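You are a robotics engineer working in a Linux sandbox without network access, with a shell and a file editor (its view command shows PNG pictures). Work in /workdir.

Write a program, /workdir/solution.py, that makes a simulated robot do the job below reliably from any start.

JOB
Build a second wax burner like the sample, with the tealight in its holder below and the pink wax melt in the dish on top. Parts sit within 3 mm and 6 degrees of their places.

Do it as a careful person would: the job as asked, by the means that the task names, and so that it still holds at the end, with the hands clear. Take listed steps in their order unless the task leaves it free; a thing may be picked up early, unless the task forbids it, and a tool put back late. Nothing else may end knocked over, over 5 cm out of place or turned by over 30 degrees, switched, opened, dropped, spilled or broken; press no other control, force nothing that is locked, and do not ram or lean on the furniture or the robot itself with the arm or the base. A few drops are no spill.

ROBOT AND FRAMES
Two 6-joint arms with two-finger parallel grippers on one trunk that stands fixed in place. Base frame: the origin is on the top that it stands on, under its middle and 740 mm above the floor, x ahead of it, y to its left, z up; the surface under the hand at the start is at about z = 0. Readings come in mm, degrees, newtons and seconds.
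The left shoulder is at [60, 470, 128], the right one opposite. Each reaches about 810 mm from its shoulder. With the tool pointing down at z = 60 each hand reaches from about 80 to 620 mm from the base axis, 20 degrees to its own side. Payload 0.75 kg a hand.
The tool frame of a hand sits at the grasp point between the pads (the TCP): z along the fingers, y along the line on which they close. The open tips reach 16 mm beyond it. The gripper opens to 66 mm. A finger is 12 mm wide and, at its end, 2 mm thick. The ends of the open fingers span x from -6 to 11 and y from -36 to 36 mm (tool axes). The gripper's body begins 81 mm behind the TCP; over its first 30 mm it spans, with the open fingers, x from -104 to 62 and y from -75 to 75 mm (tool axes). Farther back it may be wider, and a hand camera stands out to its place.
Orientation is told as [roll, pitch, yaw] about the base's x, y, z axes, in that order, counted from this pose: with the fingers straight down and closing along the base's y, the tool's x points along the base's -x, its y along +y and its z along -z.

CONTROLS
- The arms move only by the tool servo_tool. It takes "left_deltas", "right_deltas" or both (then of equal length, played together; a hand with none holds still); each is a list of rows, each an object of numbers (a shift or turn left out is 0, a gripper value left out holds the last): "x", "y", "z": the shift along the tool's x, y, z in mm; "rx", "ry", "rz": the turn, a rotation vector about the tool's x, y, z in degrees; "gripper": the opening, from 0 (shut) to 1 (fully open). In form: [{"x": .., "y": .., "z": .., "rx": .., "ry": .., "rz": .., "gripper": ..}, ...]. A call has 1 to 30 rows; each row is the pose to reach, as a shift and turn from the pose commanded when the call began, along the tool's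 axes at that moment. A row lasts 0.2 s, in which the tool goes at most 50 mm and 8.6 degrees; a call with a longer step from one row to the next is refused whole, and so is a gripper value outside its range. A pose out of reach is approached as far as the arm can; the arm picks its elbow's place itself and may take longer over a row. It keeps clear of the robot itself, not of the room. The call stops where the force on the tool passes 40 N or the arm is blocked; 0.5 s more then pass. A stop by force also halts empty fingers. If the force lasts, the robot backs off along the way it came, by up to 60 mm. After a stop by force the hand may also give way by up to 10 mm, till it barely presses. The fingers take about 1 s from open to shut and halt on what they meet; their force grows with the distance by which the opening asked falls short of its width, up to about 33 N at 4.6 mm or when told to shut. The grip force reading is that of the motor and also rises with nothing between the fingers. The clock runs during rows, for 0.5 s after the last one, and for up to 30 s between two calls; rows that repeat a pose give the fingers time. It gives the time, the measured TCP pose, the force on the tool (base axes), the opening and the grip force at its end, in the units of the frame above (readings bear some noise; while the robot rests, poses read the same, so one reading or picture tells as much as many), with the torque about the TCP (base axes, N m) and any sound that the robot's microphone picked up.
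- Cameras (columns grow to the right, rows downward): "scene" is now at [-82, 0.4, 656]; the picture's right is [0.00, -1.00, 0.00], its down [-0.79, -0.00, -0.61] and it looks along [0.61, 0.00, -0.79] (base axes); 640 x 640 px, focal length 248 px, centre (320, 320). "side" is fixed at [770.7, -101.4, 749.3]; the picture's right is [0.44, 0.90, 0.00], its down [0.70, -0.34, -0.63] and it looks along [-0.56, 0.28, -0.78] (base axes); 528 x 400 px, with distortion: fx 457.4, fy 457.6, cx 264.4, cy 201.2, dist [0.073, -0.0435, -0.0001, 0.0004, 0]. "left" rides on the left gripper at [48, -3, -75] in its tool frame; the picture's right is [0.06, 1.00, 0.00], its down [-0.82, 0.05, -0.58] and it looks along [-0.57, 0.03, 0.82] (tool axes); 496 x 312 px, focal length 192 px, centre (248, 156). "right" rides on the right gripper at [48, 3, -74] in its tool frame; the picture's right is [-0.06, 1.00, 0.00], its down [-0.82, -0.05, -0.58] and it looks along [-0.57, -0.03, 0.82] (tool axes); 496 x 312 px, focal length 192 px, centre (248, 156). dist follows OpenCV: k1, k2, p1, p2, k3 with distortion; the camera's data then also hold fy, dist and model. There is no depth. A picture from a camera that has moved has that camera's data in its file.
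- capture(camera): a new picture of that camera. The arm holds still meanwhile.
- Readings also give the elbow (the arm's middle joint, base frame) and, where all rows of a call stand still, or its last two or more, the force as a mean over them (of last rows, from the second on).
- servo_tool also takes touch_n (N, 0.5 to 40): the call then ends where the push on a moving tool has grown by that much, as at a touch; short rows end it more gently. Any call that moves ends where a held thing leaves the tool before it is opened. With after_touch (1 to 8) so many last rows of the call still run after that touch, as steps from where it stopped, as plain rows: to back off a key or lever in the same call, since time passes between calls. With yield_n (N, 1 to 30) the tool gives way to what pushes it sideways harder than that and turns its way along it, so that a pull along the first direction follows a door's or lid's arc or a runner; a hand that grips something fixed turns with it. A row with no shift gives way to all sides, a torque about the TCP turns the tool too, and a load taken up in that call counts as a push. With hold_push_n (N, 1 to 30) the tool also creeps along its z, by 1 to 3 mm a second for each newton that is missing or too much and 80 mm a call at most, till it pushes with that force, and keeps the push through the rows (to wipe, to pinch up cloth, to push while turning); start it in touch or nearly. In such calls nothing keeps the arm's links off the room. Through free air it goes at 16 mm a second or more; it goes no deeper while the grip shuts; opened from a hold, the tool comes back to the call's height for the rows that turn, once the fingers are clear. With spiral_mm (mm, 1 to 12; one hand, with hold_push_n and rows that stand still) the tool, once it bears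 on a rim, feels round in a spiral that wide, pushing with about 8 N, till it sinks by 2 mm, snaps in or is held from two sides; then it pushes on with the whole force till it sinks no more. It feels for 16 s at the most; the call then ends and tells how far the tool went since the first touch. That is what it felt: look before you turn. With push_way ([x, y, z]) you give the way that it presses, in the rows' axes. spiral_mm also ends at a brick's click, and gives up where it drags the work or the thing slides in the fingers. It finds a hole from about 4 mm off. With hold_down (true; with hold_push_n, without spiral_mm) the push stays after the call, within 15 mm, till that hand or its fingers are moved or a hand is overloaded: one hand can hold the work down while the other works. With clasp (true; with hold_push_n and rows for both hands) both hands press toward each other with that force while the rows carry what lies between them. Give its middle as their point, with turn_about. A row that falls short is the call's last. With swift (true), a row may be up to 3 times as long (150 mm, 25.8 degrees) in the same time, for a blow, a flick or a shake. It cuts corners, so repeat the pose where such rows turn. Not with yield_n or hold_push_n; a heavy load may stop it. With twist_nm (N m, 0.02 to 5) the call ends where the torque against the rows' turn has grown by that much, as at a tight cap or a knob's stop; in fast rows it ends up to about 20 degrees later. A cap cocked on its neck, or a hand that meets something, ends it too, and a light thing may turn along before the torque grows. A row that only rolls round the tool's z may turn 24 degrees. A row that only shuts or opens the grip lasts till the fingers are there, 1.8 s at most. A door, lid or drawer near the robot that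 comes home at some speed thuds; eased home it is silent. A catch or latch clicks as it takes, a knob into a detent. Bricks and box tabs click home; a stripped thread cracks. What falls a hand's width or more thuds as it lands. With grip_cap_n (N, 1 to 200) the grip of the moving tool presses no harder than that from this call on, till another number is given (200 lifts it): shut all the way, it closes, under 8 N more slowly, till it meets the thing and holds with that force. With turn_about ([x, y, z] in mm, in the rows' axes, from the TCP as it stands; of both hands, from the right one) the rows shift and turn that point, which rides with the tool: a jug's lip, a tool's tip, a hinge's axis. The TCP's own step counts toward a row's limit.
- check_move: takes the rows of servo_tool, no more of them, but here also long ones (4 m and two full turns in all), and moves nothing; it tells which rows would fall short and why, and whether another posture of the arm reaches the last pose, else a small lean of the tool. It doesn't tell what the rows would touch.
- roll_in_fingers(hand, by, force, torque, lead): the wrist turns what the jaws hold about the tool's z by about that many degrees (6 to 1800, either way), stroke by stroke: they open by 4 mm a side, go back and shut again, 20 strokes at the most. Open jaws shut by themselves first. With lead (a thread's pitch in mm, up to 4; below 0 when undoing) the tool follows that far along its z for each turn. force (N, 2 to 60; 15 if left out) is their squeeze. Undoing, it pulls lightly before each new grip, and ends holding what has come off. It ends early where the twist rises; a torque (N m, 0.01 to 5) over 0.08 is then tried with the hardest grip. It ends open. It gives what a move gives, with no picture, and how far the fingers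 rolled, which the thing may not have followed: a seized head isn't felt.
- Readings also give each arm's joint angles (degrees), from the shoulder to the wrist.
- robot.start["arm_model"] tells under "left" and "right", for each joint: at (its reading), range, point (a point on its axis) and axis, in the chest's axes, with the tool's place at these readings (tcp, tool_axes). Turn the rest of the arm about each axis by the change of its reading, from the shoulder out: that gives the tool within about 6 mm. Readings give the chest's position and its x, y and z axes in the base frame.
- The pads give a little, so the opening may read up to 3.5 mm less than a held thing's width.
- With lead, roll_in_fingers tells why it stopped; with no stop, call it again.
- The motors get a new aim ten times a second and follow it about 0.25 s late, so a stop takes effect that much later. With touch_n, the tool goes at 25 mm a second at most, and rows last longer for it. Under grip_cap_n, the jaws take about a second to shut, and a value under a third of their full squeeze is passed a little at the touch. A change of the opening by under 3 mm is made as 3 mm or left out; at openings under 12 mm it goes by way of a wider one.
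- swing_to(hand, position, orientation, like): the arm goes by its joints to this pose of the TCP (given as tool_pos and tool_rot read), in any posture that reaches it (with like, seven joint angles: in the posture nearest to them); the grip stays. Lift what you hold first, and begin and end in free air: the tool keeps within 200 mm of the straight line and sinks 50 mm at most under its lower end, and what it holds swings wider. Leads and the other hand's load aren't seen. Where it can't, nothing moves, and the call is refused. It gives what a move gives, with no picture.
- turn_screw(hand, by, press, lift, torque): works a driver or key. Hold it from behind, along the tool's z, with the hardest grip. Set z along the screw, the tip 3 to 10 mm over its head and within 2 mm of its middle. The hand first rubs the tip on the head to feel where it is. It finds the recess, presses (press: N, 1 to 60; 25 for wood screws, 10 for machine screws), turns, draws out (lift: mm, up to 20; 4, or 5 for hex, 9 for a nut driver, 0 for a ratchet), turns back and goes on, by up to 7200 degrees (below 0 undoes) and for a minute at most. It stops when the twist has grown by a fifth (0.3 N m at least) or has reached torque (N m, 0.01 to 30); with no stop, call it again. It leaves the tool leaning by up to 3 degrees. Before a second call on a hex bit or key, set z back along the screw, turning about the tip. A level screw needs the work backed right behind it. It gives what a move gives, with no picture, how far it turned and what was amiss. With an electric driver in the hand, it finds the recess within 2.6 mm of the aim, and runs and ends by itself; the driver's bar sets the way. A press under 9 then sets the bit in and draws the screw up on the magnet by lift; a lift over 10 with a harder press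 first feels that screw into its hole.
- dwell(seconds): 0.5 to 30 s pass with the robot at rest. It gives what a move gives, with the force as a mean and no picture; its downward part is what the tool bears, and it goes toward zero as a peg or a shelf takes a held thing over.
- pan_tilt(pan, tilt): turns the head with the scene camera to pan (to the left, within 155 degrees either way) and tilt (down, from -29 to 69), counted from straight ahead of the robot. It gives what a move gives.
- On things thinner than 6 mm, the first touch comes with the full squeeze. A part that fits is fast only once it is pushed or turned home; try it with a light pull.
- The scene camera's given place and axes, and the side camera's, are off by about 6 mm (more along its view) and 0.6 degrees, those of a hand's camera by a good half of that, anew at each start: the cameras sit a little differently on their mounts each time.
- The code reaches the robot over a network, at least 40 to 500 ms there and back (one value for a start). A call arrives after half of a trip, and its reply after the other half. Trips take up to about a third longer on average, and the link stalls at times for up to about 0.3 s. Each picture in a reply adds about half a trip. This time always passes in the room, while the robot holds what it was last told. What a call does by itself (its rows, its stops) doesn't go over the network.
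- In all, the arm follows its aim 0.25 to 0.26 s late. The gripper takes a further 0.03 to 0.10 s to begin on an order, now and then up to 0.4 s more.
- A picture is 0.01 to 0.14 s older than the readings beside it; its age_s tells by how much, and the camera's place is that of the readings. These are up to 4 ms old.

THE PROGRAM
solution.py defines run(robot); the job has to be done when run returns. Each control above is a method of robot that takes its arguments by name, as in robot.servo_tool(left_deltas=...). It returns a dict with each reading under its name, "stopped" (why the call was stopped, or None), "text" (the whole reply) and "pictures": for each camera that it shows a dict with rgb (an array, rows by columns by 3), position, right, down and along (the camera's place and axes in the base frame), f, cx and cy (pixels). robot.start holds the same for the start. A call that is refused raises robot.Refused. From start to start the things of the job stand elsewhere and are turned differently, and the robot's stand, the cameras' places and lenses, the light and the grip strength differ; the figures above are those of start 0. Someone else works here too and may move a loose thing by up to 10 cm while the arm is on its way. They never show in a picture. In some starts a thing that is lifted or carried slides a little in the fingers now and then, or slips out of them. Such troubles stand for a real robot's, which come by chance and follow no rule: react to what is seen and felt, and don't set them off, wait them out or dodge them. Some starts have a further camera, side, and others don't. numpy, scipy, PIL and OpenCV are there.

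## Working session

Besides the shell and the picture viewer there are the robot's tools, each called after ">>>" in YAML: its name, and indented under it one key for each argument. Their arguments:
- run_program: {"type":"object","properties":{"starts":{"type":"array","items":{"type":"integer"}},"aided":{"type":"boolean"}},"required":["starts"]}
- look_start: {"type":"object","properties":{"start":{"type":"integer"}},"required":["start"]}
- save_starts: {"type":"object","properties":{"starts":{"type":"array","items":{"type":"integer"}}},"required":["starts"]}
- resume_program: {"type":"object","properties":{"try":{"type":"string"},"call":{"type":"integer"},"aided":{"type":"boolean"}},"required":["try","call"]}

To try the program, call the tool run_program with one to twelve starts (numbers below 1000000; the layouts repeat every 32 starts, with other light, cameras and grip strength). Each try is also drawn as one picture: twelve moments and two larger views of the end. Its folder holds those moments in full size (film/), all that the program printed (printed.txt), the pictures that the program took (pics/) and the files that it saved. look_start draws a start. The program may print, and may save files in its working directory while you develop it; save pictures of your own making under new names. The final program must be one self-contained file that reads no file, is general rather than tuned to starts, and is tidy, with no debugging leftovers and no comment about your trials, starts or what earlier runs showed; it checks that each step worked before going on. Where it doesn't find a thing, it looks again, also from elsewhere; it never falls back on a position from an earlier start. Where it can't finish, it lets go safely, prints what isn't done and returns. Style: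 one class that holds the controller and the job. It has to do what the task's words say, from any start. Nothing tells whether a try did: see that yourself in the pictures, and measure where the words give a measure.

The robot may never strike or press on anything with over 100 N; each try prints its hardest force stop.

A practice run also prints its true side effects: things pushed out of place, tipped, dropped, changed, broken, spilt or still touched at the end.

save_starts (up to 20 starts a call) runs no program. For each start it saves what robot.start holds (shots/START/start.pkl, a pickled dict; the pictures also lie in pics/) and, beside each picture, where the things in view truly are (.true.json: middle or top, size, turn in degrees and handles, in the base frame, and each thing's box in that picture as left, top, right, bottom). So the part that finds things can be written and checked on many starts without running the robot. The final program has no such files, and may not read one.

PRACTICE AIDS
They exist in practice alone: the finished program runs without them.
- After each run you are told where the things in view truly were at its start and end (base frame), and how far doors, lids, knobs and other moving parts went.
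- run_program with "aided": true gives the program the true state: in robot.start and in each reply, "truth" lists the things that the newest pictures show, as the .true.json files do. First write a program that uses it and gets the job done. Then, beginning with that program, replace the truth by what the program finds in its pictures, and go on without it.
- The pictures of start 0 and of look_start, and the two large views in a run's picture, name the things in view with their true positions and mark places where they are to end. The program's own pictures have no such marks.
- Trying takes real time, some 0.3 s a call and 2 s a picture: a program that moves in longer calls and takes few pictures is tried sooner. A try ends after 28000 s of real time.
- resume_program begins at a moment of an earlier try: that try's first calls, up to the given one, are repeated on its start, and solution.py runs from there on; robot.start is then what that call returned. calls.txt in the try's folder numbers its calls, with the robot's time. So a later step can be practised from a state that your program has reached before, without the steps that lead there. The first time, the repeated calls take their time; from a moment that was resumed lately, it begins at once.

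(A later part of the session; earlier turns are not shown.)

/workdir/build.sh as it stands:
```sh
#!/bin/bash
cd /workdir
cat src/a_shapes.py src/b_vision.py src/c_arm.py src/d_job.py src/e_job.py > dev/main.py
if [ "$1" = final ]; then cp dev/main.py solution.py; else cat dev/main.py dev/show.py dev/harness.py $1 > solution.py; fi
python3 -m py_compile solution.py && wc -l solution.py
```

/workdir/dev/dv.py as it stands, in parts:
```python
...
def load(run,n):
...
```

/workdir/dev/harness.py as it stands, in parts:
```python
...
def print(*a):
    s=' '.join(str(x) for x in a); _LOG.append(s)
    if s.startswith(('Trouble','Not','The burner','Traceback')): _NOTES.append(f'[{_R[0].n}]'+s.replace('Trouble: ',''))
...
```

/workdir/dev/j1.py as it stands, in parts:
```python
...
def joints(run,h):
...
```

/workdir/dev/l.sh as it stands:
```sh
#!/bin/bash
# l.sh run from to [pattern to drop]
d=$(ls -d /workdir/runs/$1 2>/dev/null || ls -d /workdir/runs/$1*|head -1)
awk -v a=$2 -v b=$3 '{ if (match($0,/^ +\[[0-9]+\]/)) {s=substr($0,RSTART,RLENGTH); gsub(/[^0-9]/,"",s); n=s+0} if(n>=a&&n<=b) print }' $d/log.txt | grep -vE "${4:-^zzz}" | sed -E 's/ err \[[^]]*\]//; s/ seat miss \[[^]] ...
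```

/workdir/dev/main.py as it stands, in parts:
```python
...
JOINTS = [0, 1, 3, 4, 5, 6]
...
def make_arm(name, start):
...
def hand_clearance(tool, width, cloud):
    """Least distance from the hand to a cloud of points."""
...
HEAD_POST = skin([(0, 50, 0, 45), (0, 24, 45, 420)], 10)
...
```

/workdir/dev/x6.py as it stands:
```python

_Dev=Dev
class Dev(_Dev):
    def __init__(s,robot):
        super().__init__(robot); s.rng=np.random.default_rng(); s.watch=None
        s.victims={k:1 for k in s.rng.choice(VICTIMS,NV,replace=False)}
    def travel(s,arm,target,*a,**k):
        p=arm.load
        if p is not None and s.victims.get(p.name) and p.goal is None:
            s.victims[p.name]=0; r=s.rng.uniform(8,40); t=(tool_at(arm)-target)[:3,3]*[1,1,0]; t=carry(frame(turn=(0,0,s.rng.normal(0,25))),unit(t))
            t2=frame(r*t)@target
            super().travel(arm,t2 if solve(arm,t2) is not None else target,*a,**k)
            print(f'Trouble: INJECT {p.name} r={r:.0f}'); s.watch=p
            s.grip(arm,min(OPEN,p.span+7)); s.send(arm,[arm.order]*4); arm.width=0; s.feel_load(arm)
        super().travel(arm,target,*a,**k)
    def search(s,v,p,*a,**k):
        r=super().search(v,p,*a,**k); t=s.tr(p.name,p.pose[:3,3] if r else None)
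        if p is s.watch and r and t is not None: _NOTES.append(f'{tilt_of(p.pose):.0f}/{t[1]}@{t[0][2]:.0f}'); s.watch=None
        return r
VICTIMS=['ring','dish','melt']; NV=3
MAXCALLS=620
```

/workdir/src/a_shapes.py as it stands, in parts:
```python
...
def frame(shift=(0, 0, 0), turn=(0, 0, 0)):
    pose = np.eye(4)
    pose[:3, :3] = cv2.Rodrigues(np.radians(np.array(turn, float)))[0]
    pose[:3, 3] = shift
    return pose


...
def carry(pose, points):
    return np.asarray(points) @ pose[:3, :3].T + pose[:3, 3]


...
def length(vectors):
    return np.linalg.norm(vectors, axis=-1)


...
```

>>> run_program:
  starts: [19,1,7,30]
  aided: true

```text
start 19: the program ran to its end; ended at 122 s after 68 calls; force stops 0; side effects: none; picture: runs/057_start19/film.png
truly, at the start (base frame, mm): burner base middle [214.0, 110.0, 18.0], turned -91.0 degrees; brass leg middle [140.0, -2.0, 65.0], turned -91.0 degrees; brass leg middle [190.0, -2.0, 65.0], turned -91.0 degrees; brass leg middle [240.0, -3.0, 65.0], turned -91.0 degrees; tealight holder middle [36.0, -95.0, 9.0], turned -112.0 degrees; white tealight middle [79.0, 284.0, 21.0], turned -119.0 degrees; burner ring middle [212.0, 252.0, 23.0], turned -91.0 degrees; melt dish middle [259.0, 378.0, 22.0], turned -109.0 degrees; pink wax melt middle [184.0, 379.0, 18.0], turned 56.0 degrees; red tape gun middle [354.0, -479.0, 29.0], turned -80.0 degrees; brown shipping carton left top flap middle [220.0, -610.0, 9.0], turned to 0.0 degrees (shut 90.0, open 0.0); brown shipping carton front top flap middle [224.0, -645.0, 2.0], turned to 0.0 degrees (shut 90.0, open 0.0); brown shipping carton left wall middle [130.0, -610.0, 9.0], turned to 2.0 degrees (shut 90.0, open 0.0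); carton leaflet middle [619.0, -730.0, 133.0], turned -90.0 degrees; tealight box middle [350.0, -820.0, 18.0], turned -87.0 degrees; sample burner middle [214.0, -118.0, 70.0], turned -91.0 degrees
truly, at the end (base frame, mm): burner base middle [214.0, 110.0, 18.0], turned -91.0 degrees; brass leg middle [140.0, -2.0, 65.0], turned -91.0 degrees; brass leg middle [190.0, -2.0, 65.0], turned -91.0 degrees; brass leg middle [240.0, -3.0, 65.0], turned -91.0 degrees; tealight holder middle [125.0, 65.0, 18.0], turned -151.0 degrees; white tealight middle [79.0, 284.0, 21.0], turned -119.0 degrees; burner ring middle [212.0, 252.0, 23.0], turned -91.0 degrees; melt dish middle [259.0, 378.0, 22.0], turned -109.0 degrees; pink wax melt middle [184.0, 379.0, 18.0], turned 56.0 degrees; sample burner middle [214.0, -118.0, 70.0], turned -91.0 degrees; teal kit board middle [176.0, 110.0, 15.0], turned -91.0 degrees; purple t-shirt middle [215.0, 752.0, 33.0], its own corners (two of the hem, then the upper outer ends) [[189.0, 708.0, 35.0], [180.0, 731.0, 1.0], [222.0, 792.0, 1.0], [240.0, 635.0, 11.0]], the middle of its top edge [278.0, 745.0, 2.0], 18% lying open
truly, parts that move: brown shipping carton left top flap turns from 90 (shut) to 0 (open) degrees: 0 at the start, 0 to 0 on the way, 0 at the end; brown shipping carton front top flap turns from 90 (shut) to 0 (open) degrees: 0 at the start, 0 to 0 on the way, 0 at the end; brown shipping carton left wall turns from 90 (shut) to 0 (open) degrees: 2 at the start, 2 to 2 on the way, 2 at the end; brown shipping carton left bottom flap turns from 90 (shut) to 0 (open) degrees: 0 at the start, 0 to 0 on the way, 0 at the end
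ped: it did not get where it was sent | [51]right arm was stopped: it did not get where it was sent | [52]right arm does not reach | [53]right arm does not reach | [54]right arm does not reach | [55]right arm does not reach | [56]right arm does not reach | [57]right arm does not reach | [58]right arm does not reach | [59]right arm does not reach | [60]right arm does not reach | [61]right arm was stopped: it did not get where it was sent | [62]right arm was stopped: it did not get where it was sent | [63]right arm was stopped: it did not get where it was sent | [67]right arm was stopped: it did not get where it was sent | [68]right arm was stopped: it did not get where it was sent | [68]Not done: holder, tealight, leg 1, leg 2, leg 3, ring, dish, melt calls 68 time 121.5 cpu 16

start 1: the program ran to its end; ended at 996 s after 476 calls; force stops 0; side effects: none; picture: runs/057_start1/film.png
truly, at the start (base frame, mm): burner base middle [365.0, 172.0, 18.0], turned 81.0 degrees; brass leg middle [455.0, 270.0, 65.0], turned 81.0 degrees; brass leg middle [406.0, 278.0, 65.0], turned 81.0 degrees; brass leg middle [356.0, 287.0, 65.0], turned 81.0 degrees; tealight holder middle [454.0, 98.0, 18.0], turned 81.0 degrees; white tealight middle [451.0, -109.0, 21.0], turned -117.0 degrees; burner ring middle [345.0, 31.0, 23.0], turned 81.0 degrees; melt dish middle [270.0, -105.0, 22.0], turned -86.0 degrees; pink wax melt middle [388.0, -103.0, 18.0], turned -123.0 degrees; sample burner middle [399.0, 397.0, 70.0], turned 81.0 degrees; teal kit board middle [402.0, 166.0, 15.0], turned 81.0 degrees
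truly, at the end (base frame, mm): burner base middle [366.0, 171.0, 18.0], turned 81.0 degrees; brass leg middle [392.0, 203.0, 67.0], turned 95.0 degrees; brass leg middle [381.0, 132.0, 67.0], turned 66.0 degrees; brass leg middle [324.0, 178.0, 67.0], turned 66.0 degrees; tealight holder middle [366.0, 171.0, 31.0], turned -145.0 degrees; white tealight middle [366.0, 171.0, 38.0], turned -65.0 degrees; burner ring middle [366.0, 171.0, 112.0], turned 81.0 degrees; melt dish middle [367.0, 171.0, 118.0], turned -21.0 degrees; pink wax melt middle [366.0, 170.0, 118.0], turned -130.0 degrees; sample burner middle [399.0, 397.0, 70.0], turned 81.0 degrees; purple t-shirt middle [334.0, -502.0, 33.0], its own corners (two of the hem, then the upper outer ends) [[361.0, -458.0, 35.0], [370.0, -481.0, 1.0], [328.0, -542.0, 1.0], [310.0, -385.0, 11.0]], the middle of its top edge [272.0, -495.0, 2.0], 18% lying open; red tape gun middle [196.0, 729.0, 29.0], turned 100.0 degrees; teal kit board middle [402.0, 166.0, 15.0], turned 81.0 degrees
[26]INJECT holder | [31]holder slipped | 180/180 | 0/0 | [129]INJECT tealight | [134]tealight slipped | 0/180 | [140]tealight lies otherwise | 0/0 | [317]INJECT dish | [322]dish slipped | 180/180 | [353]dish lies otherwise | [392]INJECT melt | [397]melt slipped | 180/180 | 0/0 | [476]The burner is built. calls 476 time 995.7 cpu 141

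start 7: the program ran to its end; ended at 656 s after 292 calls; force stops 0; side effects: none; picture: runs/057_start7/film.png
truly, at the start (base frame, mm): burner base middle [206.0, 50.0, 18.0], turned -90.0 degrees; brass leg middle [133.0, -62.0, 65.0], turned -90.0 degrees; brass leg middle [183.0, -62.0, 65.0], turned -90.0 degrees; brass leg middle [233.0, -62.0, 65.0], turned -90.0 degrees; tealight holder middle [106.0, 108.0, 18.0], turned -90.0 degrees; white tealight middle [102.0, 190.0, 21.0], turned -90.0 degrees; burner ring middle [203.0, 192.0, 23.0], turned -90.0 degrees; melt dish middle [256.0, 347.0, 22.0], turned -16.0 degrees; pink wax melt middle [35.0, 204.0, 9.0], turned 159.0 degrees; red tape gun middle [354.0, -529.0, 29.0], turned -80.0 degrees; brown shipping carton left top flap middle [220.0, -660.0, 9.0], turned to 0.0 degrees (shut 90.0, open 0.0); brown shipping carton front top flap middle [224.0, -695.0, 2.0], turned to 0.0 degrees (shut 90.0, open 0.0); sample burner middle [208.0, -178.0, 70.0], turned -90.0 degrees; brown shipping carton left wall middle [130.0, -660.0, 9.0], turned to 2.0 degrees (shut 90.0, open 0.0); purple t-shirt middle [215.0, 702.0, 33.0], its own corners (two of the hem, then the upper outer ends) [[189.0, 658.0, 35.0], [180.0, 681.0, 1.0], [222.0, 742.0, 1.0], [240.0, 585.0, 11.0]], the middle of its top edge [278.0, 695.0, 2.0], 18% lying open; carton leaflet middle [619.0, -780.0, 133.0], turned -90.0 degrees
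truly, at the end (base frame, mm): burner base middle [206.0, 50.0, 18.0], turned -90.0 degrees; brass leg middle [185.0, 14.0, 67.0], turned -107.0 degrees; brass leg middle [186.0, 86.0, 67.0], turned -69.0 degrees; brass leg middle [249.0, 50.0, 67.0], turned 164.0 degrees; tealight holder middle [207.0, 50.0, 31.0], turned -115.0 degrees; white tealight middle [10.0, 136.0, 19.0], turned 165.0 degrees; burner ring middle [203.0, 192.0, 23.0], turned -90.0 degrees; melt dish middle [256.0, 347.0, 22.0], turned -16.0 degrees; pink wax melt middle [35.0, 204.0, 9.0], turned 159.0 degrees; red tape gun middle [354.0, -529.0, 29.0], turned -80.0 degrees; brown shipping carton left top flap middle [220.0, -660.0, 9.0], turned to 0.0 degrees (shut 90.0, open 0.0); purple t-shirt middle [215.0, 702.0, 33.0], its own corners (two of the hem, then the upper outer ends) [[189.0, 658.0, 35.0], [180.0, 681.0, 1.0], [222.0, 742.0, 1.0], [240.0, 585.0, 11.0]], the middle of its top edge [278.0, 695.0, 2.0], 18% lying open; brown shipping carton front top flap middle [224.0, -695.0, 2.0], turned to 0.0 degrees (shut 90.0, open 0.0); sample burner middle [208.0, -178.0, 70.0], turned -90.0 degrees; brown shipping carton left wall middle [130.0, -660.0, 9.0], turned to 2.0 degrees (shut 90.0, open 0.0); brown shipping carton left bottom flap middle [40.0, -660.0, 9.0], turned to 0.0 degrees (shut 90.0, open 0.0)
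truly, parts that move: brown shipping carton left top flap turns from 90 (shut) to 0 (open) degrees: 0 at the start, 0 to 0 on the way, 0 at the end; brown shipping carton front top flap turns from 90 (shut) to 0 (open) degrees: 0 at the start, 0 to 0 on the way, 0 at the end; brown shipping carton left wall turns from 90 (shut) to 0 (open) degrees: 2 at the start, 2 to 2 on the way, 2 at the end; brown shipping carton left bottom flap turns from 90 (shut) to 0 (open) degrees: 0 at the start, 0 to 0 on the way, 0 at the end
[28]INJECT holder | [33]holder slipped | 180/180 | 0/0 | [114]INJECT tealight | [119]tealight slipped | 0/180 | [125]tealight lies otherwise | [135]fingers missed tealight | 180/90 | [149]tealight is not where it was | 180/90 | [156]tealight is not where it was | 99/90 | [172]tealight lies otherwise | [176]tealight is not where it was | 23/90 | 57/90 | 95/90 | [190]tealight lies otherwise | [193]tealight lies otherwise | [196]tealight lies otherwise | [263]leg 3 slipped | [292]Not done: tealight, ring, dish, melt calls 292 time 656.1 cpu 135

start 30: the program ran to its end; ended at 825 s after 447 calls; force stops 0; side effects: none; picture: runs/057_start30/film.png
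truly, at the start (base frame, mm): burner base middle [203.0, 30.0, 18.0], turned -90.0 degrees; brass leg middle [130.0, -82.0, 65.0], turned -90.0 degrees; brass leg middle [180.0, -82.0, 65.0], turned -90.0 degrees; brass leg middle [230.0, -82.0, 65.0], turned -90.0 degrees; tealight holder middle [103.0, 88.0, 18.0], turned -90.0 degrees; white tealight middle [29.0, 247.0, 12.0], turned -29.0 degrees; burner ring middle [200.0, 172.0, 23.0], turned -90.0 degrees; melt dish middle [303.0, 289.0, 13.0], turned 12.0 degrees; pink wax melt middle [107.0, 223.0, 18.0], turned -113.0 degrees; red tape gun middle [354.0, -529.0, 29.0], turned -80.0 degrees; brown shipping carton left top flap middle [220.0, -660.0, 9.0], turned to 0.0 degrees (shut 90.0, open 0.0); sample burner middle [205.0, -198.0, 70.0], turned -90.0 degrees; brown shipping carton left wall middle [130.0, -660.0, 9.0], turned to 2.0 degrees (shut 90.0, open 0.0); carton leaflet middle [619.0, -780.0, 133.0], turned -90.0 degrees; brown shipping carton middle [130.0, -695.0, 2.0], turned -90.0 degrees; purple t-shirt middle [215.0, 702.0, 33.0], its own corners (two of the hem, then the upper outer ends) [[189.0, 658.0, 35.0], [180.0, 681.0, 1.0], [222.0, 742.0, 1.0], [240.0, 585.0, 11.0]], the middle of its top edge [278.0, 695.0, 2.0], 18% lying open
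truly, at the end (base frame, mm): burner base middle [203.0, 30.0, 18.0], turned -90.0 degrees; brass leg middle [183.0, -6.0, 67.0], turned -104.0 degrees; brass leg middle [182.0, 67.0, 67.0], turned -105.0 degrees; brass leg middle [245.0, 31.0, 67.0], turned 44.0 degrees; tealight holder middle [203.0, 30.0, 31.0], turned -129.0 degrees; white tealight middle [202.0, 30.0, 38.0], turned -88.0 degrees; burner ring middle [203.0, 30.0, 112.0], turned -90.0 degrees; melt dish middle [203.0, 31.0, 118.0], turned 44.0 degrees; pink wax melt middle [203.0, 32.0, 118.0], turned 60.0 degrees; red tape gun middle [354.0, -529.0, 29.0], turned -80.0 degrees; brown shipping carton left top flap middle [220.0, -660.0, 9.0], turned to 0.0 degrees (shut 90.0, open 0.0); purple t-shirt middle [215.0, 702.0, 33.0], its own corners (two of the hem, then the upper outer ends) [[189.0, 658.0, 35.0], [180.0, 681.0, 1.0], [222.0, 742.0, 1.0], [240.0, 585.0, 11.0]], the middle of its top edge [278.0, 695.0, 2.0], 18% lying open; brown shipping carton front top flap middle [224.0, -695.0, 2.0], turned to 0.0 degrees (shut 90.0, open 0.0); sample burner middle [205.0, -198.0, 70.0], turned -90.0 degrees; brown shipping carton left wall middle [130.0, -660.0, 9.0], turned to 2.0 degrees (shut 90.0, open 0.0); brown shipping carton middle [130.0, -695.0, 2.0], turned -90.0 degrees
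truly, parts that move: brown shipping carton left top flap turns from 90 (shut) to 0 (open) degrees: 0 at the start, 0 to 0 on the way, 0 at the end; brown shipping carton left wall turns from 90 (shut) to 0 (open) degrees: 2 at the start, 2 to 2 on the way, 2 at the end; brown shipping carton left bottom flap turns from 90 (shut) to 0 (open) degrees: 0 at the start, 0 to 0 on the way, 0 at the end; brown shipping carton front top flap turns from 90 (shut) to 0 (open) degrees: 0 at the start, 0 to 0 on the way, 0 at the end
[30]INJECT holder | [35]holder slipped | 180/180 | 0/0 | [122]INJECT tealight | [127]tealight slipped | 0/180 | [139]tealight lies otherwise | 0/0 | [339]INJECT dish | [344]dish slipped | 180/180 | [373]dish lies otherwise | [411]INJECT melt | [416]melt slipped | 23/26 | [447]The burner is built. calls 447 time 825.1 cpu 121
```

```bash
cd /workdir; W=170 dev/l.sh 057_start19 34 70 'xxx' | head -70;  python - <<'E'
import pickle,sys
sys.path.insert(0,'dev')
from dv import *
d,log,room=pickle.load(open('runs/057_start19/dump.pkl','rb'))
for n in range(36,54):
    k,a,o=log[n-1]
    if k!='servo_tool': continue
    print(n,o['stopped'],o['right_tool_pos'],o['right_tool_rot'],o['right_joint angles'],[l[50:150] for l in o['text'].split('\n') if 'out of reach' in l][:4])
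E
```

```text
 [34] settle n=2 miss [2.9 -1.3 4.1 0 -0.2 -0.5] F [0.5 -2.3 0.5] w 65.9
 [35] settle n=2 miss [2.8 -1.3 4.2 0 -0.2 -0.5] F [1.2 -1.4 0.4] w 65.9
 [36] grip 0 -> 46.1 force 32.6
 [37] pick n=6 miss [-1.1 0.4 -24.5 0.3 0 0.3] F [0.5 -0.9 -0.6] w 46.1
 [38] look right check_load tool [216.4 -147.5 22.9] w 46.1 corr [-0.2 0.1 -0.1 0 0 0.] hits 124/125 holder:0.99/97
 holder held [1.7 -0.1 -26.9] ax(-37.4,-0.4) at [205.6 -136.8 0.7] ax(0.0,-0.7) TRUE-est [0.8 1.5 -0.6] tilt 0 base [-1. -0.1 -0.]
 [39] travel n=38 miss [230.8 7.1 -93.1 73.7 -132.7 71.7] F [-0.2 -1. 0.3] w 46.1
 [40] pass_over n=5 miss [-10.3 -0.2 4.5 0.9 1.5 -0.4] F [-1.3 2.1 -0.6] w 46.1
Trouble: the right arm was stopped: it did not get where it was sent
== holder put 40 82.3
 [41] travel n=32 miss [115.5 -99.1 217.9 9.3 2.1 18.8] F [2.4 -5.4 -2.] w 46.1
Trouble: the right arm was stopped: it did not get where it was sent
== holder put 41 86.8
 [42] travel n=15 miss [115.4 -99.1 223.8 9.3 2.1 18.8] F [1.2 -3.6 -1.7] w 46.1
 [43] pass_over n=5 miss [-9.9 27.7 -27.1 0 0.1 -0.] F [0. -2.6 -1.8] w 46.1
Trouble: the right arm was stopped: it did not get where it was sent
== holder put 43 88.8
 [44] travel n=15 miss [115.4 -98.9 224.1 9.3 2.2 18.8] F [1.1 -4.8 -1.8] w 46.1
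 [45] pass_over n=5 miss [-0.8 4.1 0.6 -0.2 0.5 -1.3] F [1.4 -3. -3.] w 46.1
Trouble: the right arm was stopped: it did not get where it was sent
== holder put 45 92.0
 [46] travel n=16 miss [123.2 -122.7 250.3 9.2 2.7 17.5] F [0.7 -5.4 -3.7] w 46.1
 [47] pass_over n=5 miss [-0.6 3.4 1.2 -0.4 0.2 -1.] F [0.5 -2.5 -2.8] w 46.1
Trouble: the right arm was stopped: it did not get where it was sent
== holder put 47 95.4
 [48] travel n=18 miss [128.9 -146.3 274.1 9. 2.9 16.4] F [1. -2.7 -1.4] w 46.1
Trouble: the right arm was stopped: it did not get where it was sent
== holder put 48 96.7
 [49] travel n=17 miss [128.9 -146.2 274.2 9. 2.9 16.4] F [1. -2.4 -0.9] w 46.1
 [50] pass_over n=5 miss [-1.5 3.4 0.3 -0.4 0.2 -1.5] F [-0.5 -0.7 -0.5] w 46.1
Trouble: the right arm was stopped: it did not get where it was sent
== holder put 50 99.9
 [51] travel n=19 miss [129.6 -168.4 293.5 8.7 3.2 14.4] F [0.3 -1.9 -1.2] w 46.1
Trouble: the right arm was stopped: it did not get where it was sent
== holder put 51 101.5
 [52] travel n=18 miss [129.5 -168.3 293.8 8.7 3.2 14.4] F [0. -0.6 -0.6] w 46.1
Trouble: the right arm does not reach
== holder put 52 102.6
 [53] travel n=18 miss [129.4 -168.3 293.7 8.7 3.2 14.4] F [0.4 -2. -0.6] w 46.1
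Trouble: the right arm does not reach
== holder put 53 103.7
 [54] travel n=18 miss [129.3 -168.2 293.6 8.7 3.2 14.4] F [0.8 -0.7 -1.1] w 46.1
Trouble: the right arm does not reach
== holder put 54 104.9
 [55] travel n=18 miss [129.3 -168.2 293.5 8.7 3.2 14.4] F [0.2 -1.5 -0.1] w 46.1
Trouble: the right arm does not reach
== holder put 55 106.0
 [56] travel n=18 miss [129.3 -168.2 293.3 8.7 3.2 14.4] F [-0.2 -1.8 -1.] w 46.1
Trouble: the right arm does not reach
== holder put 56 107.2
 [57] travel n=18 miss [129.2 -168.1 293.2 8.7 3.2 14.4] F [0.2 -2.2 -1.2] w 46.1
Trouble: the right arm does not reach
== holder put 57 108.3
 [58] travel n=18 miss [129.1 -168.1 293.1 8.7 3.2 14.3] F [-0.5 -1.4 -0.9] w 46.1
Trouble: the right arm does not reach
== holder put 58 109.5
 [59] travel n=18 miss [129.1 -168.1 293. 8.7 3.2 14.3] F [0.5 -0.4 -0.7] w 46.1
Trouble: the right arm does not reach
== holder put 59 110.7
 [60] travel n=18 miss [129. -168. 292.9 8.7 3.2 14.3] F [0.6 -1.5 -0.2] w 46.1
Trouble: the right arm does not reach
== holder put 60 111.8
 [61] travel n=18 miss [-98.6 2.8 309.8 8.1 7. -28.8] F [-1.4 6.1 3.5] w 46.1
Trouble: the right arm was stopped: it did not get where it was sent
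== holder put 61 113.2
 [62] travel n=17 miss [-100.3 1.3 304.2 8.5 7.6 -27.2] F [-2.3 6.4 2.8] w 46.1
Trouble: the right arm was stopped: it did not get where it was sent
== holder put 62 114.7
 [63] travel n=17 miss [-100.1 -2.7 300.4 8.6 7.7 -25.9] F [-2.5 7. 3.2] w 46.1
Trouble: the right arm was stopped: it did not get where it was sent
36 None [8.7, -92.7, 25.5] [-3.0, 39.3, -135.4] [115.5, 11.7, 0.0, 128.3, -62.7, 40.8, -60.5] []
37 None [9.1, -91.6, 26.0] [-2.7, 39.5, -134.9] [115.4, 11.7, 0.0, 128.3, -63.0, 40.9, -60.7] ["arm can: row 1 (row 1: the arm would meet the robot's body; short by 3.0 mm and 0.0 degrees)"]
39 None [9.4, -91.0, 26.2] [-2.8, 39.6, -134.9] [115.3, 11.7, 0.0, 128.3, -63.1, 40.8, -60.7] ["arm can: row 2 (row 2: the arm would meet the robot's body; short by 5.0 mm and 1.0 degrees)"]
40 None [-7.7, -98.3, 63.3] [-3.6, 41.5, -136.1] [119.6, 6.7, 0.0, 126.8, -58.2, 47.4, -64.1] []
41 None [90.5, 5.6, 307.0] [-6.5, 50.2, -167.1] [105.1, 15.2, 0.0, 68.6, -50.1, 89.1, -93.4] ["arm can: row 17 (row 17: the arm would meet the robot's body; short by 35.0 mm and 6.0 degrees)"]
42 None [90.5, 5.7, 307.1] [-6.5, 50.2, -167.1] [105.1, 15.2, 0.0, 68.6, -50.1, 89.1, -93.4] ["arm can: row 1 (row 1: the arm would meet the robot's body; short by 6.0 mm and 1.0 degrees)"]
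43 None [90.6, 5.8, 307.2] [-6.6, 50.2, -167.2] [105.1, 15.2, 0.0, 68.6, -50.1, 89.1, -93.4] ["arm can: row 1 (row 1: the arm would meet the robot's body; short by 14.0 mm and 0.0 degrees)"]
44 None [90.7, 5.7, 307.3] [-6.6, 50.2, -167.2] [105.1, 15.2, 0.0, 68.5, -50.1, 89.2, -93.4] ["arm can: row 1 (row 1: the arm would meet the robot's body; short by 37.0 mm and 2.0 degrees)"]
45 None [67.6, -4.1, 335.1] [-7.9, 50.0, -169.8] [108.3, 16.2, 0.0, 61.8, -50.8, 96.0, -94.2] []
46 None [67.4, -3.1, 334.9] [-8.0, 50.0, -169.8] [108.3, 16.3, 0.0, 61.7, -50.8, 95.9, -94.2] ["arm can: row 1 (row 1: the arm would meet the robot's body; short by 4.0 mm and 0.0 degrees)"]
47 None [43.8, -14.0, 363.3] [-8.7, 49.5, -171.8] [111.6, 18.5, 0.0, 52.5, -52.1, 103.6, -96.3] []
48 None [44.1, -9.9, 359.8] [-8.9, 49.6, -171.9] [111.4, 19.2, 0.0, 52.2, -52.1, 103.1, -96.0] ["arm can: row 2 (row 2: the arm would meet the robot's body; short by 6.0 mm and 0.0 degrees)"]
49 None [44.2, -9.9, 359.8] [-8.9, 49.6, -171.9] [111.4, 19.2, 0.0, 52.2, -52.1, 103.1, -96.0] ["arm can: row 1 (row 1: the arm would meet the robot's body; short by 7.0 mm and 0.0 degrees)"]
50 None [20.2, -19.1, 386.9] [-9.6, 49.0, -174.4] [114.6, 24.2, 0.0, 38.2, -54.9, 112.0, -100.0] []
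51 None [22.3, -12.1, 380.0] [-9.9, 49.1, -175.1] [114.0, 25.2, 0.0, 38.1, -54.7, 111.2, -99.2] ["arm can: row 3 (row 3: the arm would meet the robot's body; short by 13.0 mm and 0.0 degrees)"]
52 None [22.4, -12.0, 379.9] [-9.9, 49.1, -175.1] [114.0, 25.2, 0.0, 38.1, -54.6, 111.2, -99.2] ["arm can: row 1 (row 1: the arm would meet the robot's body; short by 9.0 mm and 0.0 degrees)"]
53 None [22.4, -11.9, 379.8] [-9.9, 49.1, -175.1] [114.0, 25.2, 0.0, 38.2, -54.6, 111.2, -99.1] ["arm can: row 1 (row 1: the arm would meet the robot's body; short by 8.0 mm and 0.0 degrees)"]
```

```bash
cd /workdir/dev; cat > gd.py <<'E'
from dv import *
import os
st=pickle.load(open(sorted(glob.glob('/workdir/shots/*/start.pkl'))[0],'rb'))
arms={n:make_arm(n,st) for n in('left','right')}
def pivots(arm,joints):
    pose=arm.root; P=[]
    for i,(axis,pivot) in enumerate(zip(arm.axes,arm.pivots)):
        P.append(carry(pose,pivot)); link=frame(turn=axis*(joints[i]-arm.zero[i])); link[:3,3]=pivot-link[:3,:3]@pivot; pose=pose@link
    return np.array(P),pose@arm.home
rows=[]
for run in sorted(glob.glob('/workdir/runs/0[2345]*')):
    if not os.path.exists(run+'/dump.pkl'): continue
    try: d,log,room=pickle.load(open(run+'/dump.pkl','rb'))
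    except: continue
    for n,(k,a,o) in enumerate(log,1):
        if k!='servo_tool': continue
        name='left' if 'left_deltas' in a else 'right'; hit="robot's body" in o['text']
        if not hit and length(np.array(o[name+'_tool_pos'][:2]))>330: continue
        P,T=pivots(arms[name],np.array(o[name+'_joint angles'])[JOINTS])
        fore=length(np.linspace(P[2],P[4],30)[:,:2]).min(); wrist=length(np.linspace(P[4],carry(T,(0,0,-90)),10)[:,:2]).min()
        hc=hand_clearance(T,o[name+'_width'],HEAD_POST)
        rows.append((os.path.basename(run),n,name,hit,round(fore),round(wrist),round(hc),np.round(o[name+'_tool_pos'])))
import collections
print(collections.Counter(r[0] for r in rows if r[3]))
seen=collections.Counter()
for r in rows:
    if r[3] and seen[r[0],r[4]//10]<1: seen[r[0],r[4]//10]+=1; print(r)
ok=[r for r in rows if not r[3] and r[0] not in('056_start19','057_start19')]
for i in (4,5,6): print([ (r[0],r[1],r[4:7]) for r in sorted(ok,key=lambda r:r[i])[:5]])
E
python gd.py
```

```text
Counter({'057_start19': 32, '056_start19': 24, '046_start27': 14, '020_start51': 6, '021_start83': 2})
('020_start51', 19, 'right', True, 146, 116, 5, array([ 34., -89.,  24.]))
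('021_start83', 19, 'right', True, 146, 116, 5, array([ 34., -89.,  24.]))
('046_start27', 245, 'right', True, 330, 330, 99, array([ 202., -382.,  213.]))
('046_start27', 251, 'right', True, 340, 340, 99, array([ 203., -383.,  220.]))
('056_start19', 30, 'right', True, 206, 142, 7, array([  6., -94.,  32.]))
('056_start19', 36, 'right', True, 199, 136, 9, array([ 11., -91.,  21.]))
('057_start19', 29, 'right', True, 207, 142, 8, array([  4., -94.,  34.]))
('057_start19', 41, 'right', True, 73, 28, -44, array([ 90.,   6., 307.]))
('057_start19', 46, 'right', True, 96, 28, -33, array([ 67.,  -3., 335.]))
('057_start19', 48, 'right', True, 117, 39, -21, array([ 44., -10., 360.]))
('057_start19', 51, 'right', True, 136, 54, -15, array([ 22., -12., 380.]))
('057_start19', 63, 'right', True, 143, 56, -7, array([ 15.,   2., 357.]))
[('046_start19', 22, (39, 100, 11)), ('046_start19', 25, (41, 105, 16)), ('046_start19', 31, (42, 105, 16)), ('046_start19', 32, (42, 105, 15)), ('046_start19', 33, (42, 105, 15))]
[('046_start19', 22, (39, 100, 11)), ('056_start1', 444, (51, 102, 2)), ('046_start19', 25, (41, 105, 16)), ('046_start19', 31, (42, 105, 16)), ('046_start19', 32, (42, 105, 15))]
[('057_start30', 397, (123, 123, -7)), ('055_start0', 327, (129, 128, -2)), ('057_start30', 21, (160, 130, 0)), ('057_start30', 22, (160, 130, 0)), ('057_start30', 23, (159, 129, 0))]
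```

```bash
cd /workdir; sed -i "s/^VICTIMS=.*/VICTIMS=['holder','tealight','dish','melt']; NV=4/" dev/x6.py; ./build.sh dev/x6.py; rm -rf src_v10a; cp -r src src_v10a
```

```text
2055 solution.py
```

>>> run_program:
  starts: [2,3,8,10,11,15,16,18]
  aided: true

```text
start 2: the program ran to its end; ended at 987 s after 432 calls; force stops 0; side effects: none; picture: runs/058_start2/film.png
truly, at the start (base frame, mm): burner base middle [347.0, 170.0, 18.0], turned 90.0 degrees; brass leg middle [420.0, 282.0, 65.0], turned 90.0 degrees; brass leg middle [370.0, 282.0, 65.0], turned 90.0 degrees; brass leg middle [320.0, 282.0, 65.0], turned 90.0 degrees; tealight holder middle [447.0, 112.0, 18.0], turned 90.0 degrees; white tealight middle [509.0, -67.0, 16.0], turned 90.0 degrees; burner ring middle [350.0, 28.0, 23.0], turned 90.0 degrees; melt dish middle [312.0, -139.0, 20.0], turned -135.0 degrees; pink wax melt middle [427.0, -139.0, 15.0], turned -87.0 degrees; sample burner middle [345.0, 398.0, 70.0], turned 90.0 degrees; teal kit board middle [385.0, 170.0, 15.0], turned 90.0 degrees
truly, at the end (base frame, mm): burner base middle [346.0, 168.0, 18.0], turned 90.0 degrees; brass leg middle [367.0, 205.0, 67.0], turned 60.0 degrees; brass leg middle [367.0, 132.0, 67.0], turned 75.0 degrees; brass leg middle [304.0, 168.0, 67.0], turned 68.0 degrees; tealight holder middle [346.0, 168.0, 31.0], turned 94.0 degrees; white tealight middle [345.0, 168.0, 38.0], turned 143.0 degrees; burner ring middle [346.0, 169.0, 112.0], turned 90.0 degrees; melt dish middle [347.0, 168.0, 118.0], turned -125.0 degrees; pink wax melt middle [347.0, 168.0, 118.0], turned 150.0 degrees; sample burner middle [345.0, 398.0, 70.0], turned 90.0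 degrees; purple t-shirt middle [334.0, -502.0, 33.0], its own corners (two of the hem, then the upper outer ends) [[361.0, -458.0, 35.0], [370.0, -481.0, 1.0], [328.0, -542.0, 1.0], [310.0, -385.0, 11.0]], the middle of its top edge [272.0, -495.0, 2.0], 18% lying open; teal kit board middle [385.0, 170.0, 15.0], turned 90.0 degrees; red tape gun middle [196.0, 729.0, 29.0], turned 100.0 degrees
[23]holder slipped | [36]INJECT holder r=36 | [40]holder slipped | 0/0@36 | [85]INJECT tealight r=11 | [89]tealight slipped | 0/24@44 | [100]tealight lies otherwise | [255]INJECT dish r=19 | [259]dish slipped | 130/56@125 | [263]dish is not where it was | [268]dish is not where it was | [277]dish is not where it was | [367]INJECT melt r=17 | [371]melt slipped | 81/82@127 | [380]melt lies otherwise | [432]The burner is built. calls 432 time 987.2 cpu 247

start 3: the program ran to its end; ended at 836 s after 357 calls; force stops 0; side effects: none; picture: runs/058_start3/film.png
truly, at the start (base frame, mm): burner base middle [348.0, 211.0, 18.0], turned 85.0 degrees; brass leg middle [431.0, 316.0, 65.0], turned 85.0 degrees; brass leg middle [382.0, 321.0, 65.0], turned 85.0 degrees; brass leg middle [332.0, 325.0, 65.0], turned 85.0 degrees; tealight holder middle [443.0, 144.0, 18.0], turned 85.0 degrees; white tealight middle [449.0, -94.0, 21.0], turned 57.0 degrees; burner ring middle [338.0, 70.0, 23.0], turned 85.0 degrees; melt dish middle [286.0, -65.0, 22.0], turned 119.0 degrees; pink wax melt middle [481.0, 34.0, 16.0], turned -135.0 degrees; purple t-shirt middle [335.0, -502.0, 33.0], its own corners (two of the hem, then the upper outer ends) [[361.0, -458.0, 35.0], [370.0, -481.0, 1.0], [328.0, -542.0, 1.0], [310.0, -385.0, 11.0]], the middle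 of its top edge [272.0, -495.0, 2.0], 18% lying open; sample burner middle [368.0, 439.0, 70.0], turned 85.0 degrees; teal kit board middle [386.0, 208.0, 15.0], turned 85.0 degrees; red tape gun middle [196.0, 729.0, 29.0], turned 100.0 degrees
truly, at the end (base frame, mm): burner base middle [349.0, 211.0, 18.0], turned 85.0 degrees; brass leg middle [373.0, 245.0, 67.0], turned 99.0 degrees; brass leg middle [366.0, 173.0, 67.0], turned 70.0 degrees; brass leg middle [307.0, 215.0, 67.0], turned 55.0 degrees; tealight holder middle [348.0, 212.0, 31.0], turned 87.0 degrees; white tealight middle [348.0, 211.0, 38.0], turned -132.0 degrees; burner ring middle [349.0, 211.0, 112.0], turned 85.0 degrees; melt dish middle [349.0, 211.0, 118.0], turned 124.0 degrees; pink wax melt middle [349.0, 211.0, 118.0], turned 55.0 degrees; sample burner middle [368.0, 439.0, 70.0], turned 85.0 degrees; purple t-shirt middle [335.0, -502.0, 33.0], its own corners (two of the hem, then the upper outer ends) [[361.0, -458.0, 35.0], [370.0, -481.0, 1.0], [328.0, -542.0, 1.0], [310.0, -385.0, 11.0]], the middle of its top edge [272.0, -495.0, 2.0], 18% lying open; teal kit board middle [386.0, 208.0, 15.0], turned 85.0 degrees; red tape gun middle [196.0, 729.0, 29.0], turned 100.0 degrees
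[23]INJECT holder r=14 | [27]holder slipped | 0/12@35 | [42]fingers missed holder | [60]INJECT tealight r=9 | [64]tealight slipped | 178/9@47 | [124]left arm was stopped: it did not get where it was sent | [244]INJECT dish r=17 | [248]dish slipped | 0/0@130 | [287]melt slipped | [302]melt slipped | [307]melt lies otherwise | [317]INJECT melt r=35 | [321]melt slipped | 0/31@133 | [328]melt lies otherwise | [331]melt lies otherwise | [357]The burner is built. calls 357 time 835.5 cpu 214

start 8: the program ran to its end; ended at 870 s after 358 calls; force stops 0; side effects: none; picture: runs/058_start8/film.png
truly, at the start (base frame, mm): burner base middle [387.0, 193.0, 18.0], turned 84.0 degrees; brass leg middle [470.0, 297.0, 65.0], turned 84.0 degrees; brass leg middle [421.0, 302.0, 65.0], turned 84.0 degrees; brass leg middle [371.0, 307.0, 65.0], turned 84.0 degrees; tealight holder middle [480.0, 125.0, 18.0], turned 84.0 degrees; white tealight middle [279.0, -39.0, 16.0], turned -24.0 degrees; burner ring middle [376.0, 51.0, 23.0], turned 84.0 degrees; melt dish middle [521.0, -62.0, 18.0], turned 80.0 degrees; pink wax melt middle [347.0, -101.0, 18.0], turned -172.0 degrees; sample burner middle [407.0, 420.0, 70.0], turned 84.0 degrees; teal kit board middle [425.0, 189.0, 15.0], turned 84.0 degrees
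truly, at the end (base frame, mm): burner base middle [387.0, 193.0, 18.0], turned 84.0 degrees; brass leg middle [412.0, 226.0, 67.0], turned 98.0 degrees; brass leg middle [404.0, 154.0, 67.0], turned 69.0 degrees; brass leg middle [346.0, 197.0, 67.0], turned 54.0 degrees; tealight holder middle [387.0, 193.0, 31.0], turned 83.0 degrees; white tealight middle [387.0, 192.0, 38.0], turned 8.0 degrees; burner ring middle [387.0, 193.0, 112.0], turned 84.0 degrees; melt dish middle [386.0, 193.0, 118.0], turned 108.0 degrees; pink wax melt middle [390.0, 198.0, 127.0], turned -46.0 degrees; sample burner middle [407.0, 420.0, 70.0], turned 84.0 degrees; purple t-shirt middle [334.0, -502.0, 33.0], its own corners (two of the hem, then the upper outer ends) [[361.0, -458.0, 35.0], [370.0, -481.0, 1.0], [328.0, -542.0, 1.0], [310.0, -385.0, 11.0]], the middle of its top edge [272.0, -495.0, 2.0], 18% lying open; teal kit board middle [425.0, 189.0, 15.0], turned 84.0 degrees; red tape gun middle [196.0, 729.0, 29.0], turned 100.0 degrees
[25]INJECT holder r=27 | [29]holder slipped | 0/0@36 | [69]INJECT tealight r=18 | [73]tealight slipped | 41/40@47 | [247]INJECT dish r=13 | [251]dish slipped | 36/35@124 | [307]INJECT melt r=11 | [311]melt slipped | 81/82@127 | [318]melt lies otherwise | [321]melt lies otherwise | [324]melt lies otherwise | [330]melt lies otherwise | [333]melt lies otherwise | [336]melt lies otherwise | [342]melt lies otherwise | [345]melt lies otherwise | [348]melt lies otherwise | [351]melt lies otherwise | [357]melt lies otherwise | [358]Not done: melt calls 358 time 870.3 cpu 269

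start 10: the program ran to its end; ended at 774 s after 333 calls; force stops 0; side effects: none; picture: runs/058_start10/film.png
truly, at the start (base frame, mm): burner base middle [395.0, 196.0, 18.0], turned 87.0 degrees; brass leg middle [473.0, 304.0, 65.0], turned 87.0 degrees; brass leg middle [423.0, 307.0, 65.0], turned 87.0 degrees; brass leg middle [373.0, 309.0, 65.0], turned 87.0 degrees; tealight holder middle [492.0, 133.0, 18.0], turned 87.0 degrees; white tealight middle [519.0, -10.0, 21.0], turned -162.0 degrees; burner ring middle [391.0, 54.0, 23.0], turned 87.0 degrees; melt dish middle [430.0, -82.0, 22.0], turned -71.0 degrees; pink wax melt middle [520.0, -80.0, 18.0], turned 18.0 degrees; sample burner middle [404.0, 424.0, 70.0], turned 87.0 degrees; teal kit board middle [433.0, 194.0, 15.0], turned 87.0 degrees
truly, at the end (base frame, mm): burner base middle [395.0, 196.0, 18.0], turned 87.0 degrees; brass leg middle [418.0, 232.0, 67.0], turned 101.0 degrees; brass leg middle [414.0, 159.0, 67.0], turned 73.0 degrees; brass leg middle [353.0, 198.0, 67.0], turned 72.0 degrees; tealight holder middle [395.0, 197.0, 31.0], turned 77.0 degrees; white tealight middle [395.0, 197.0, 38.0], turned -119.0 degrees; burner ring middle [394.0, 196.0, 112.0], turned 87.0 degrees; melt dish middle [394.0, 197.0, 118.0], turned 8.0 degrees; pink wax melt middle [395.0, 196.0, 118.0], turned 57.0 degrees; sample burner middle [404.0, 424.0, 70.0], turned 87.0 degrees; purple t-shirt middle [334.0, -502.0, 33.0], its own corners (two of the hem, then the upper outer ends) [[361.0, -458.0, 35.0], [370.0, -481.0, 1.0], [328.0, -542.0, 1.0], [310.0, -385.0, 11.0]], the middle of its top edge [272.0, -495.0, 2.0], 18% lying open; red tape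 gun middle [196.0, 729.0, 29.0], turned 100.0 degrees; teal kit board middle [433.0, 194.0, 15.0], turned 87.0 degrees
[30]holder slipped | [67]INJECT tealight r=25 | [71]tealight slipped | 33/31@46 | [199]INJECT dish r=13 | [203]dish slipped | 35/33@124 | [267]INJECT melt r=15 | [271]melt slipped | 82/82@127 | [283]melt lies otherwise | [290]melt lies otherwise | [333]The burner is built. calls 333 time 773.9 cpu 170

start 11: the program ran to its end; ended at 569 s after 337 calls; force stops 0; side effects: none; picture: runs/058_start11/film.png
truly, at the start (base frame, mm): burner base middle [391.0, 237.0, 18.0], turned 89.0 degrees; brass leg middle [467.0, 347.0, 65.0], turned 89.0 degrees; brass leg middle [417.0, 349.0, 65.0], turned 89.0 degrees; brass leg middle [367.0, 350.0, 65.0], turned 89.0 degrees; tealight holder middle [517.0, 386.0, 18.0], turned -20.0 degrees; white tealight middle [502.0, -116.0, 12.0], turned 57.0 degrees; burner ring middle [391.0, 95.0, 23.0], turned 89.0 degrees; melt dish middle [420.0, -61.0, 22.0], turned 29.0 degrees; pink wax melt middle [253.0, -101.0, 9.0], turned 79.0 degrees; purple t-shirt middle [335.0, -502.0, 33.0], its own corners (two of the hem, then the upper outer ends) [[361.0, -458.0, 35.0], [370.0, -481.0, 1.0], [328.0, -542.0, 1.0], [310.0, -385.0, 11.0]], the middle of its top edge [272.0, -495.0, 2.0], 18% lying open; sample burner middle [394.0, 465.0, 70.0], turned 89.0 degrees; teal kit board middle [429.0, 236.0, 15.0], turned 89.0 degrees
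truly, at the end (base frame, mm): burner base middle [391.0, 237.0, 18.0], turned 89.0 degrees; brass leg middle [413.0, 273.0, 67.0], turned 103.0 degrees; brass leg middle [411.0, 200.0, 67.0], turned 73.0 degrees; brass leg middle [349.0, 238.0, 67.0], turned 59.0 degrees; tealight holder middle [391.0, 237.0, 31.0], turned -45.0 degrees; white tealight middle [390.0, 238.0, 38.0], turned -133.0 degrees; burner ring middle [391.0, 237.0, 112.0], turned 89.0 degrees; melt dish middle [391.0, 237.0, 118.0], turned 45.0 degrees; pink wax melt middle [391.0, 236.0, 118.0], turned 119.0 degrees; sample burner middle [394.0, 465.0, 70.0], turned 89.0 degrees; purple t-shirt middle [335.0, -502.0, 33.0], its own corners (two of the hem, then the upper outer ends) [[361.0, -458.0, 35.0], [370.0, -481.0, 1.0], [328.0, -542.0, 1.0], [310.0, -385.0, 11.0]], the middle of its top edge [272.0, -495.0, 2.0], 18% lying open; teal kit board middle [429.0, 236.0, 15.0], turned 89.0 degrees; red tape gun middle [196.0, 729.0, 29.0], turned 100.0 degrees
[24]INJECT holder r=33 | [28]holder slipped | 0/0@36 | [101]INJECT tealight r=40 | [105]tealight slipped | 0/0@39 | [237]INJECT dish r=26 | [241]dish slipped | 0/0@130 | [278]INJECT melt r=9 | [282]melt slipped | 82/82@127 | [337]The burner is built. calls 337 time 568.9 cpu 94

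start 15: the program ran to its end; ended at 658 s after 352 calls; force stops 0; side effects: none; picture: runs/058_start15/film.png
truly, at the start (base frame, mm): burner base middle [369.0, 185.0, 18.0], turned 86.0 degrees; brass leg middle [449.0, 292.0, 65.0], turned 86.0 degrees; brass leg middle [399.0, 295.0, 65.0], turned 86.0 degrees; brass leg middle [349.0, 298.0, 65.0], turned 86.0 degrees; tealight holder middle [475.0, -48.0, 18.0], turned 88.0 degrees; white tealight middle [468.0, -129.0, 18.0], turned -132.0 degrees; burner ring middle [363.0, 43.0, 23.0], turned 86.0 degrees; melt dish middle [247.0, 51.0, 13.0], turned 85.0 degrees; pink wax melt middle [346.0, -149.0, 9.0], turned -83.0 degrees; teal kit board middle [407.0, 182.0, 15.0], turned 86.0 degrees; sample burner middle [382.0, 412.0, 70.0], turned 86.0 degrees
truly, at the end (base frame, mm): burner base middle [369.0, 184.0, 18.0], turned 86.0 degrees; brass leg middle [393.0, 219.0, 67.0], turned 41.0 degrees; brass leg middle [388.0, 147.0, 67.0], turned 71.0 degrees; brass leg middle [328.0, 187.0, 67.0], turned 71.0 degrees; tealight holder middle [370.0, 185.0, 31.0], turned 131.0 degrees; white tealight middle [370.0, 185.0, 38.0], turned 0.0 degrees; burner ring middle [370.0, 185.0, 112.0], turned 86.0 degrees; melt dish middle [370.0, 185.0, 118.0], turned 129.0 degrees; pink wax melt middle [370.0, 184.0, 118.0], turned 26.0 degrees; sample burner middle [382.0, 412.0, 70.0], turned 86.0 degrees; purple t-shirt middle [334.0, -502.0, 33.0], its own corners (two of the hem, then the upper outer ends) [[361.0, -458.0, 35.0], [370.0, -481.0, 1.0], [328.0, -542.0, 1.0], [310.0, -385.0, 11.0]], the middle of its top edge [272.0, -495.0, 2.0], 18% lying open; teal kit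 board middle [407.0, 182.0, 15.0], turned 86.0 degrees; red tape gun middle [196.0, 729.0, 29.0], turned 100.0 degrees
[33]INJECT holder r=22 | [37]holder slipped | 0/0@36 | [104]INJECT tealight r=28 | [108]tealight slipped | 32/33@46 | [251]INJECT dish r=32 | [255]dish slipped | 0/2@131 | [322]INJECT melt r=17 | [326]melt slipped | 0/0@140 | [352]The burner is built. calls 352 time 657.9 cpu 96

start 16: the program ran to its end; ended at 806 s after 350 calls; force stops 0; side effects: none; picture: runs/058_start16/film.png
truly, at the start (base frame, mm): burner base middle [358.0, 233.0, 18.0], turned 95.0 degrees; brass leg middle [420.0, 351.0, 65.0], turned 95.0 degrees; brass leg middle [370.0, 347.0, 65.0], turned 95.0 degrees; brass leg middle [320.0, 342.0, 65.0], turned 95.0 degrees; tealight holder middle [481.0, 361.0, 18.0], turned -146.0 degrees; white tealight middle [425.0, -124.0, 12.0], turned -137.0 degrees; burner ring middle [374.0, 92.0, 23.0], turned 95.0 degrees; melt dish middle [271.0, -123.0, 13.0], turned 167.0 degrees; pink wax melt middle [495.0, -14.0, 18.0], turned 13.0 degrees; purple t-shirt middle [335.0, -502.0, 33.0], its own corners (two of the hem, then the upper outer ends) [[361.0, -458.0, 35.0], [370.0, -481.0, 1.0], [328.0, -542.0, 1.0], [310.0, -385.0, 11.0]], the middle of its top edge [272.0, -495.0, 2.0], 18% lying open; sample burner middle [334.0, 460.0, 70.0], turned 95.0 degrees; teal kit board middle [396.0, 237.0, 15.0], turned 95.0 degrees
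truly, at the end (base frame, mm): burner base middle [358.0, 233.0, 18.0], turned 95.0 degrees; brass leg middle [376.0, 271.0, 67.0], turned 65.0 degrees; brass leg middle [382.0, 198.0, 67.0], turned 81.0 degrees; brass leg middle [317.0, 229.0, 67.0], turned 66.0 degrees; tealight holder middle [358.0, 233.0, 31.0], turned -145.0 degrees; white tealight middle [358.0, 233.0, 38.0], turned -91.0 degrees; burner ring middle [358.0, 233.0, 112.0], turned 95.0 degrees; melt dish middle [359.0, 233.0, 118.0], turned 84.0 degrees; pink wax melt middle [364.0, 235.0, 126.0], turned 94.0 degrees; sample burner middle [334.0, 460.0, 70.0], turned 95.0 degrees; purple t-shirt middle [335.0, -502.0, 33.0], its own corners (two of the hem, then the upper outer ends) [[361.0, -458.0, 35.0], [370.0, -481.0, 1.0], [328.0, -542.0, 1.0], [310.0, -385.0, 11.0]], the middle of its top edge [272.0, -495.0, 2.0], 18% lying open; teal kit board middle [396.0, 237.0, 15.0], turned 95.0 degrees; red tape gun middle [196.0, 729.0, 29.0], turned 100.0 degrees
[24]INJECT holder r=18 | [28]holder slipped | 0/0@36 | [79]INJECT tealight r=23 | [83]tealight slipped | 0/0@51 | [223]INJECT dish r=13 | [227]dish slipped | 38/37@125 | [263]melt lies otherwise | [304]INJECT melt r=12 | [308]melt slipped | 82/82@126 | [317]melt lies otherwise | [322]melt lies otherwise | [325]melt lies otherwise | [330]melt lies otherwise | [335]melt lies otherwise | [340]melt lies otherwise | [343]melt lies otherwise | [346]melt lies otherwise | [349]melt lies otherwise | [350]Not done: melt calls 350 time 805.6 cpu 302

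start 18: the program ran to its end; ended at 555 s after 317 calls; force stops 0; side effects: none; picture: runs/058_start18/film.png
truly, at the start (base frame, mm): burner base middle [371.0, 190.0, 18.0], turned 93.0 degrees; brass leg middle [439.0, 306.0, 65.0], turned 93.0 degrees; brass leg middle [389.0, 303.0, 65.0], turned 93.0 degrees; brass leg middle [339.0, 300.0, 65.0], turned 93.0 degrees; tealight holder middle [373.0, -61.0, 18.0], turned -58.0 degrees; white tealight middle [250.0, -69.0, 12.0], turned 155.0 degrees; burner ring middle [382.0, 48.0, 23.0], turned 93.0 degrees; melt dish middle [490.0, -123.0, 18.0], turned 83.0 degrees; pink wax melt middle [255.0, 2.0, 9.0], turned 82.0 degrees; teal kit board middle [409.0, 192.0, 15.0], turned 93.0 degrees; sample burner middle [358.0, 418.0, 70.0], turned 93.0 degrees
truly, at the end (base frame, mm): burner base middle [372.0, 190.0, 18.0], turned 93.0 degrees; brass leg middle [390.0, 227.0, 67.0], turned 62.0 degrees; brass leg middle [394.0, 154.0, 67.0], turned 85.0 degrees; brass leg middle [330.0, 188.0, 67.0], turned 79.0 degrees; tealight holder middle [371.0, 190.0, 31.0], turned -45.0 degrees; white tealight middle [371.0, 190.0, 38.0], turned -102.0 degrees; burner ring middle [371.0, 190.0, 112.0], turned 93.0 degrees; melt dish middle [372.0, 190.0, 118.0], turned 62.0 degrees; pink wax melt middle [371.0, 190.0, 118.0], turned 123.0 degrees; sample burner middle [358.0, 418.0, 70.0], turned 93.0 degrees; purple t-shirt middle [334.0, -502.0, 33.0], its own corners (two of the hem, then the upper outer ends) [[361.0, -458.0, 35.0], [370.0, -481.0, 1.0], [328.0, -542.0, 1.0], [310.0, -385.0, 11.0]], the middle of its top edge [272.0, -495.0, 2.0], 18% lying open; teal kit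 board middle [409.0, 192.0, 15.0], turned 93.0 degrees; red tape gun middle [196.0, 729.0, 29.0], turned 100.0 degrees
[32]INJECT holder r=39 | [36]holder slipped | 0/0@36 | [77]INJECT tealight r=33 | [81]tealight slipped | 23/21@44 | [240]INJECT dish r=15 | [244]dish slipped | 10/38@125 | [251]dish lies otherwise | [289]INJECT melt r=23 | [293]melt slipped | 0/0@140 | [317]The burner is built. calls 317 time 555.1 cpu 94
```

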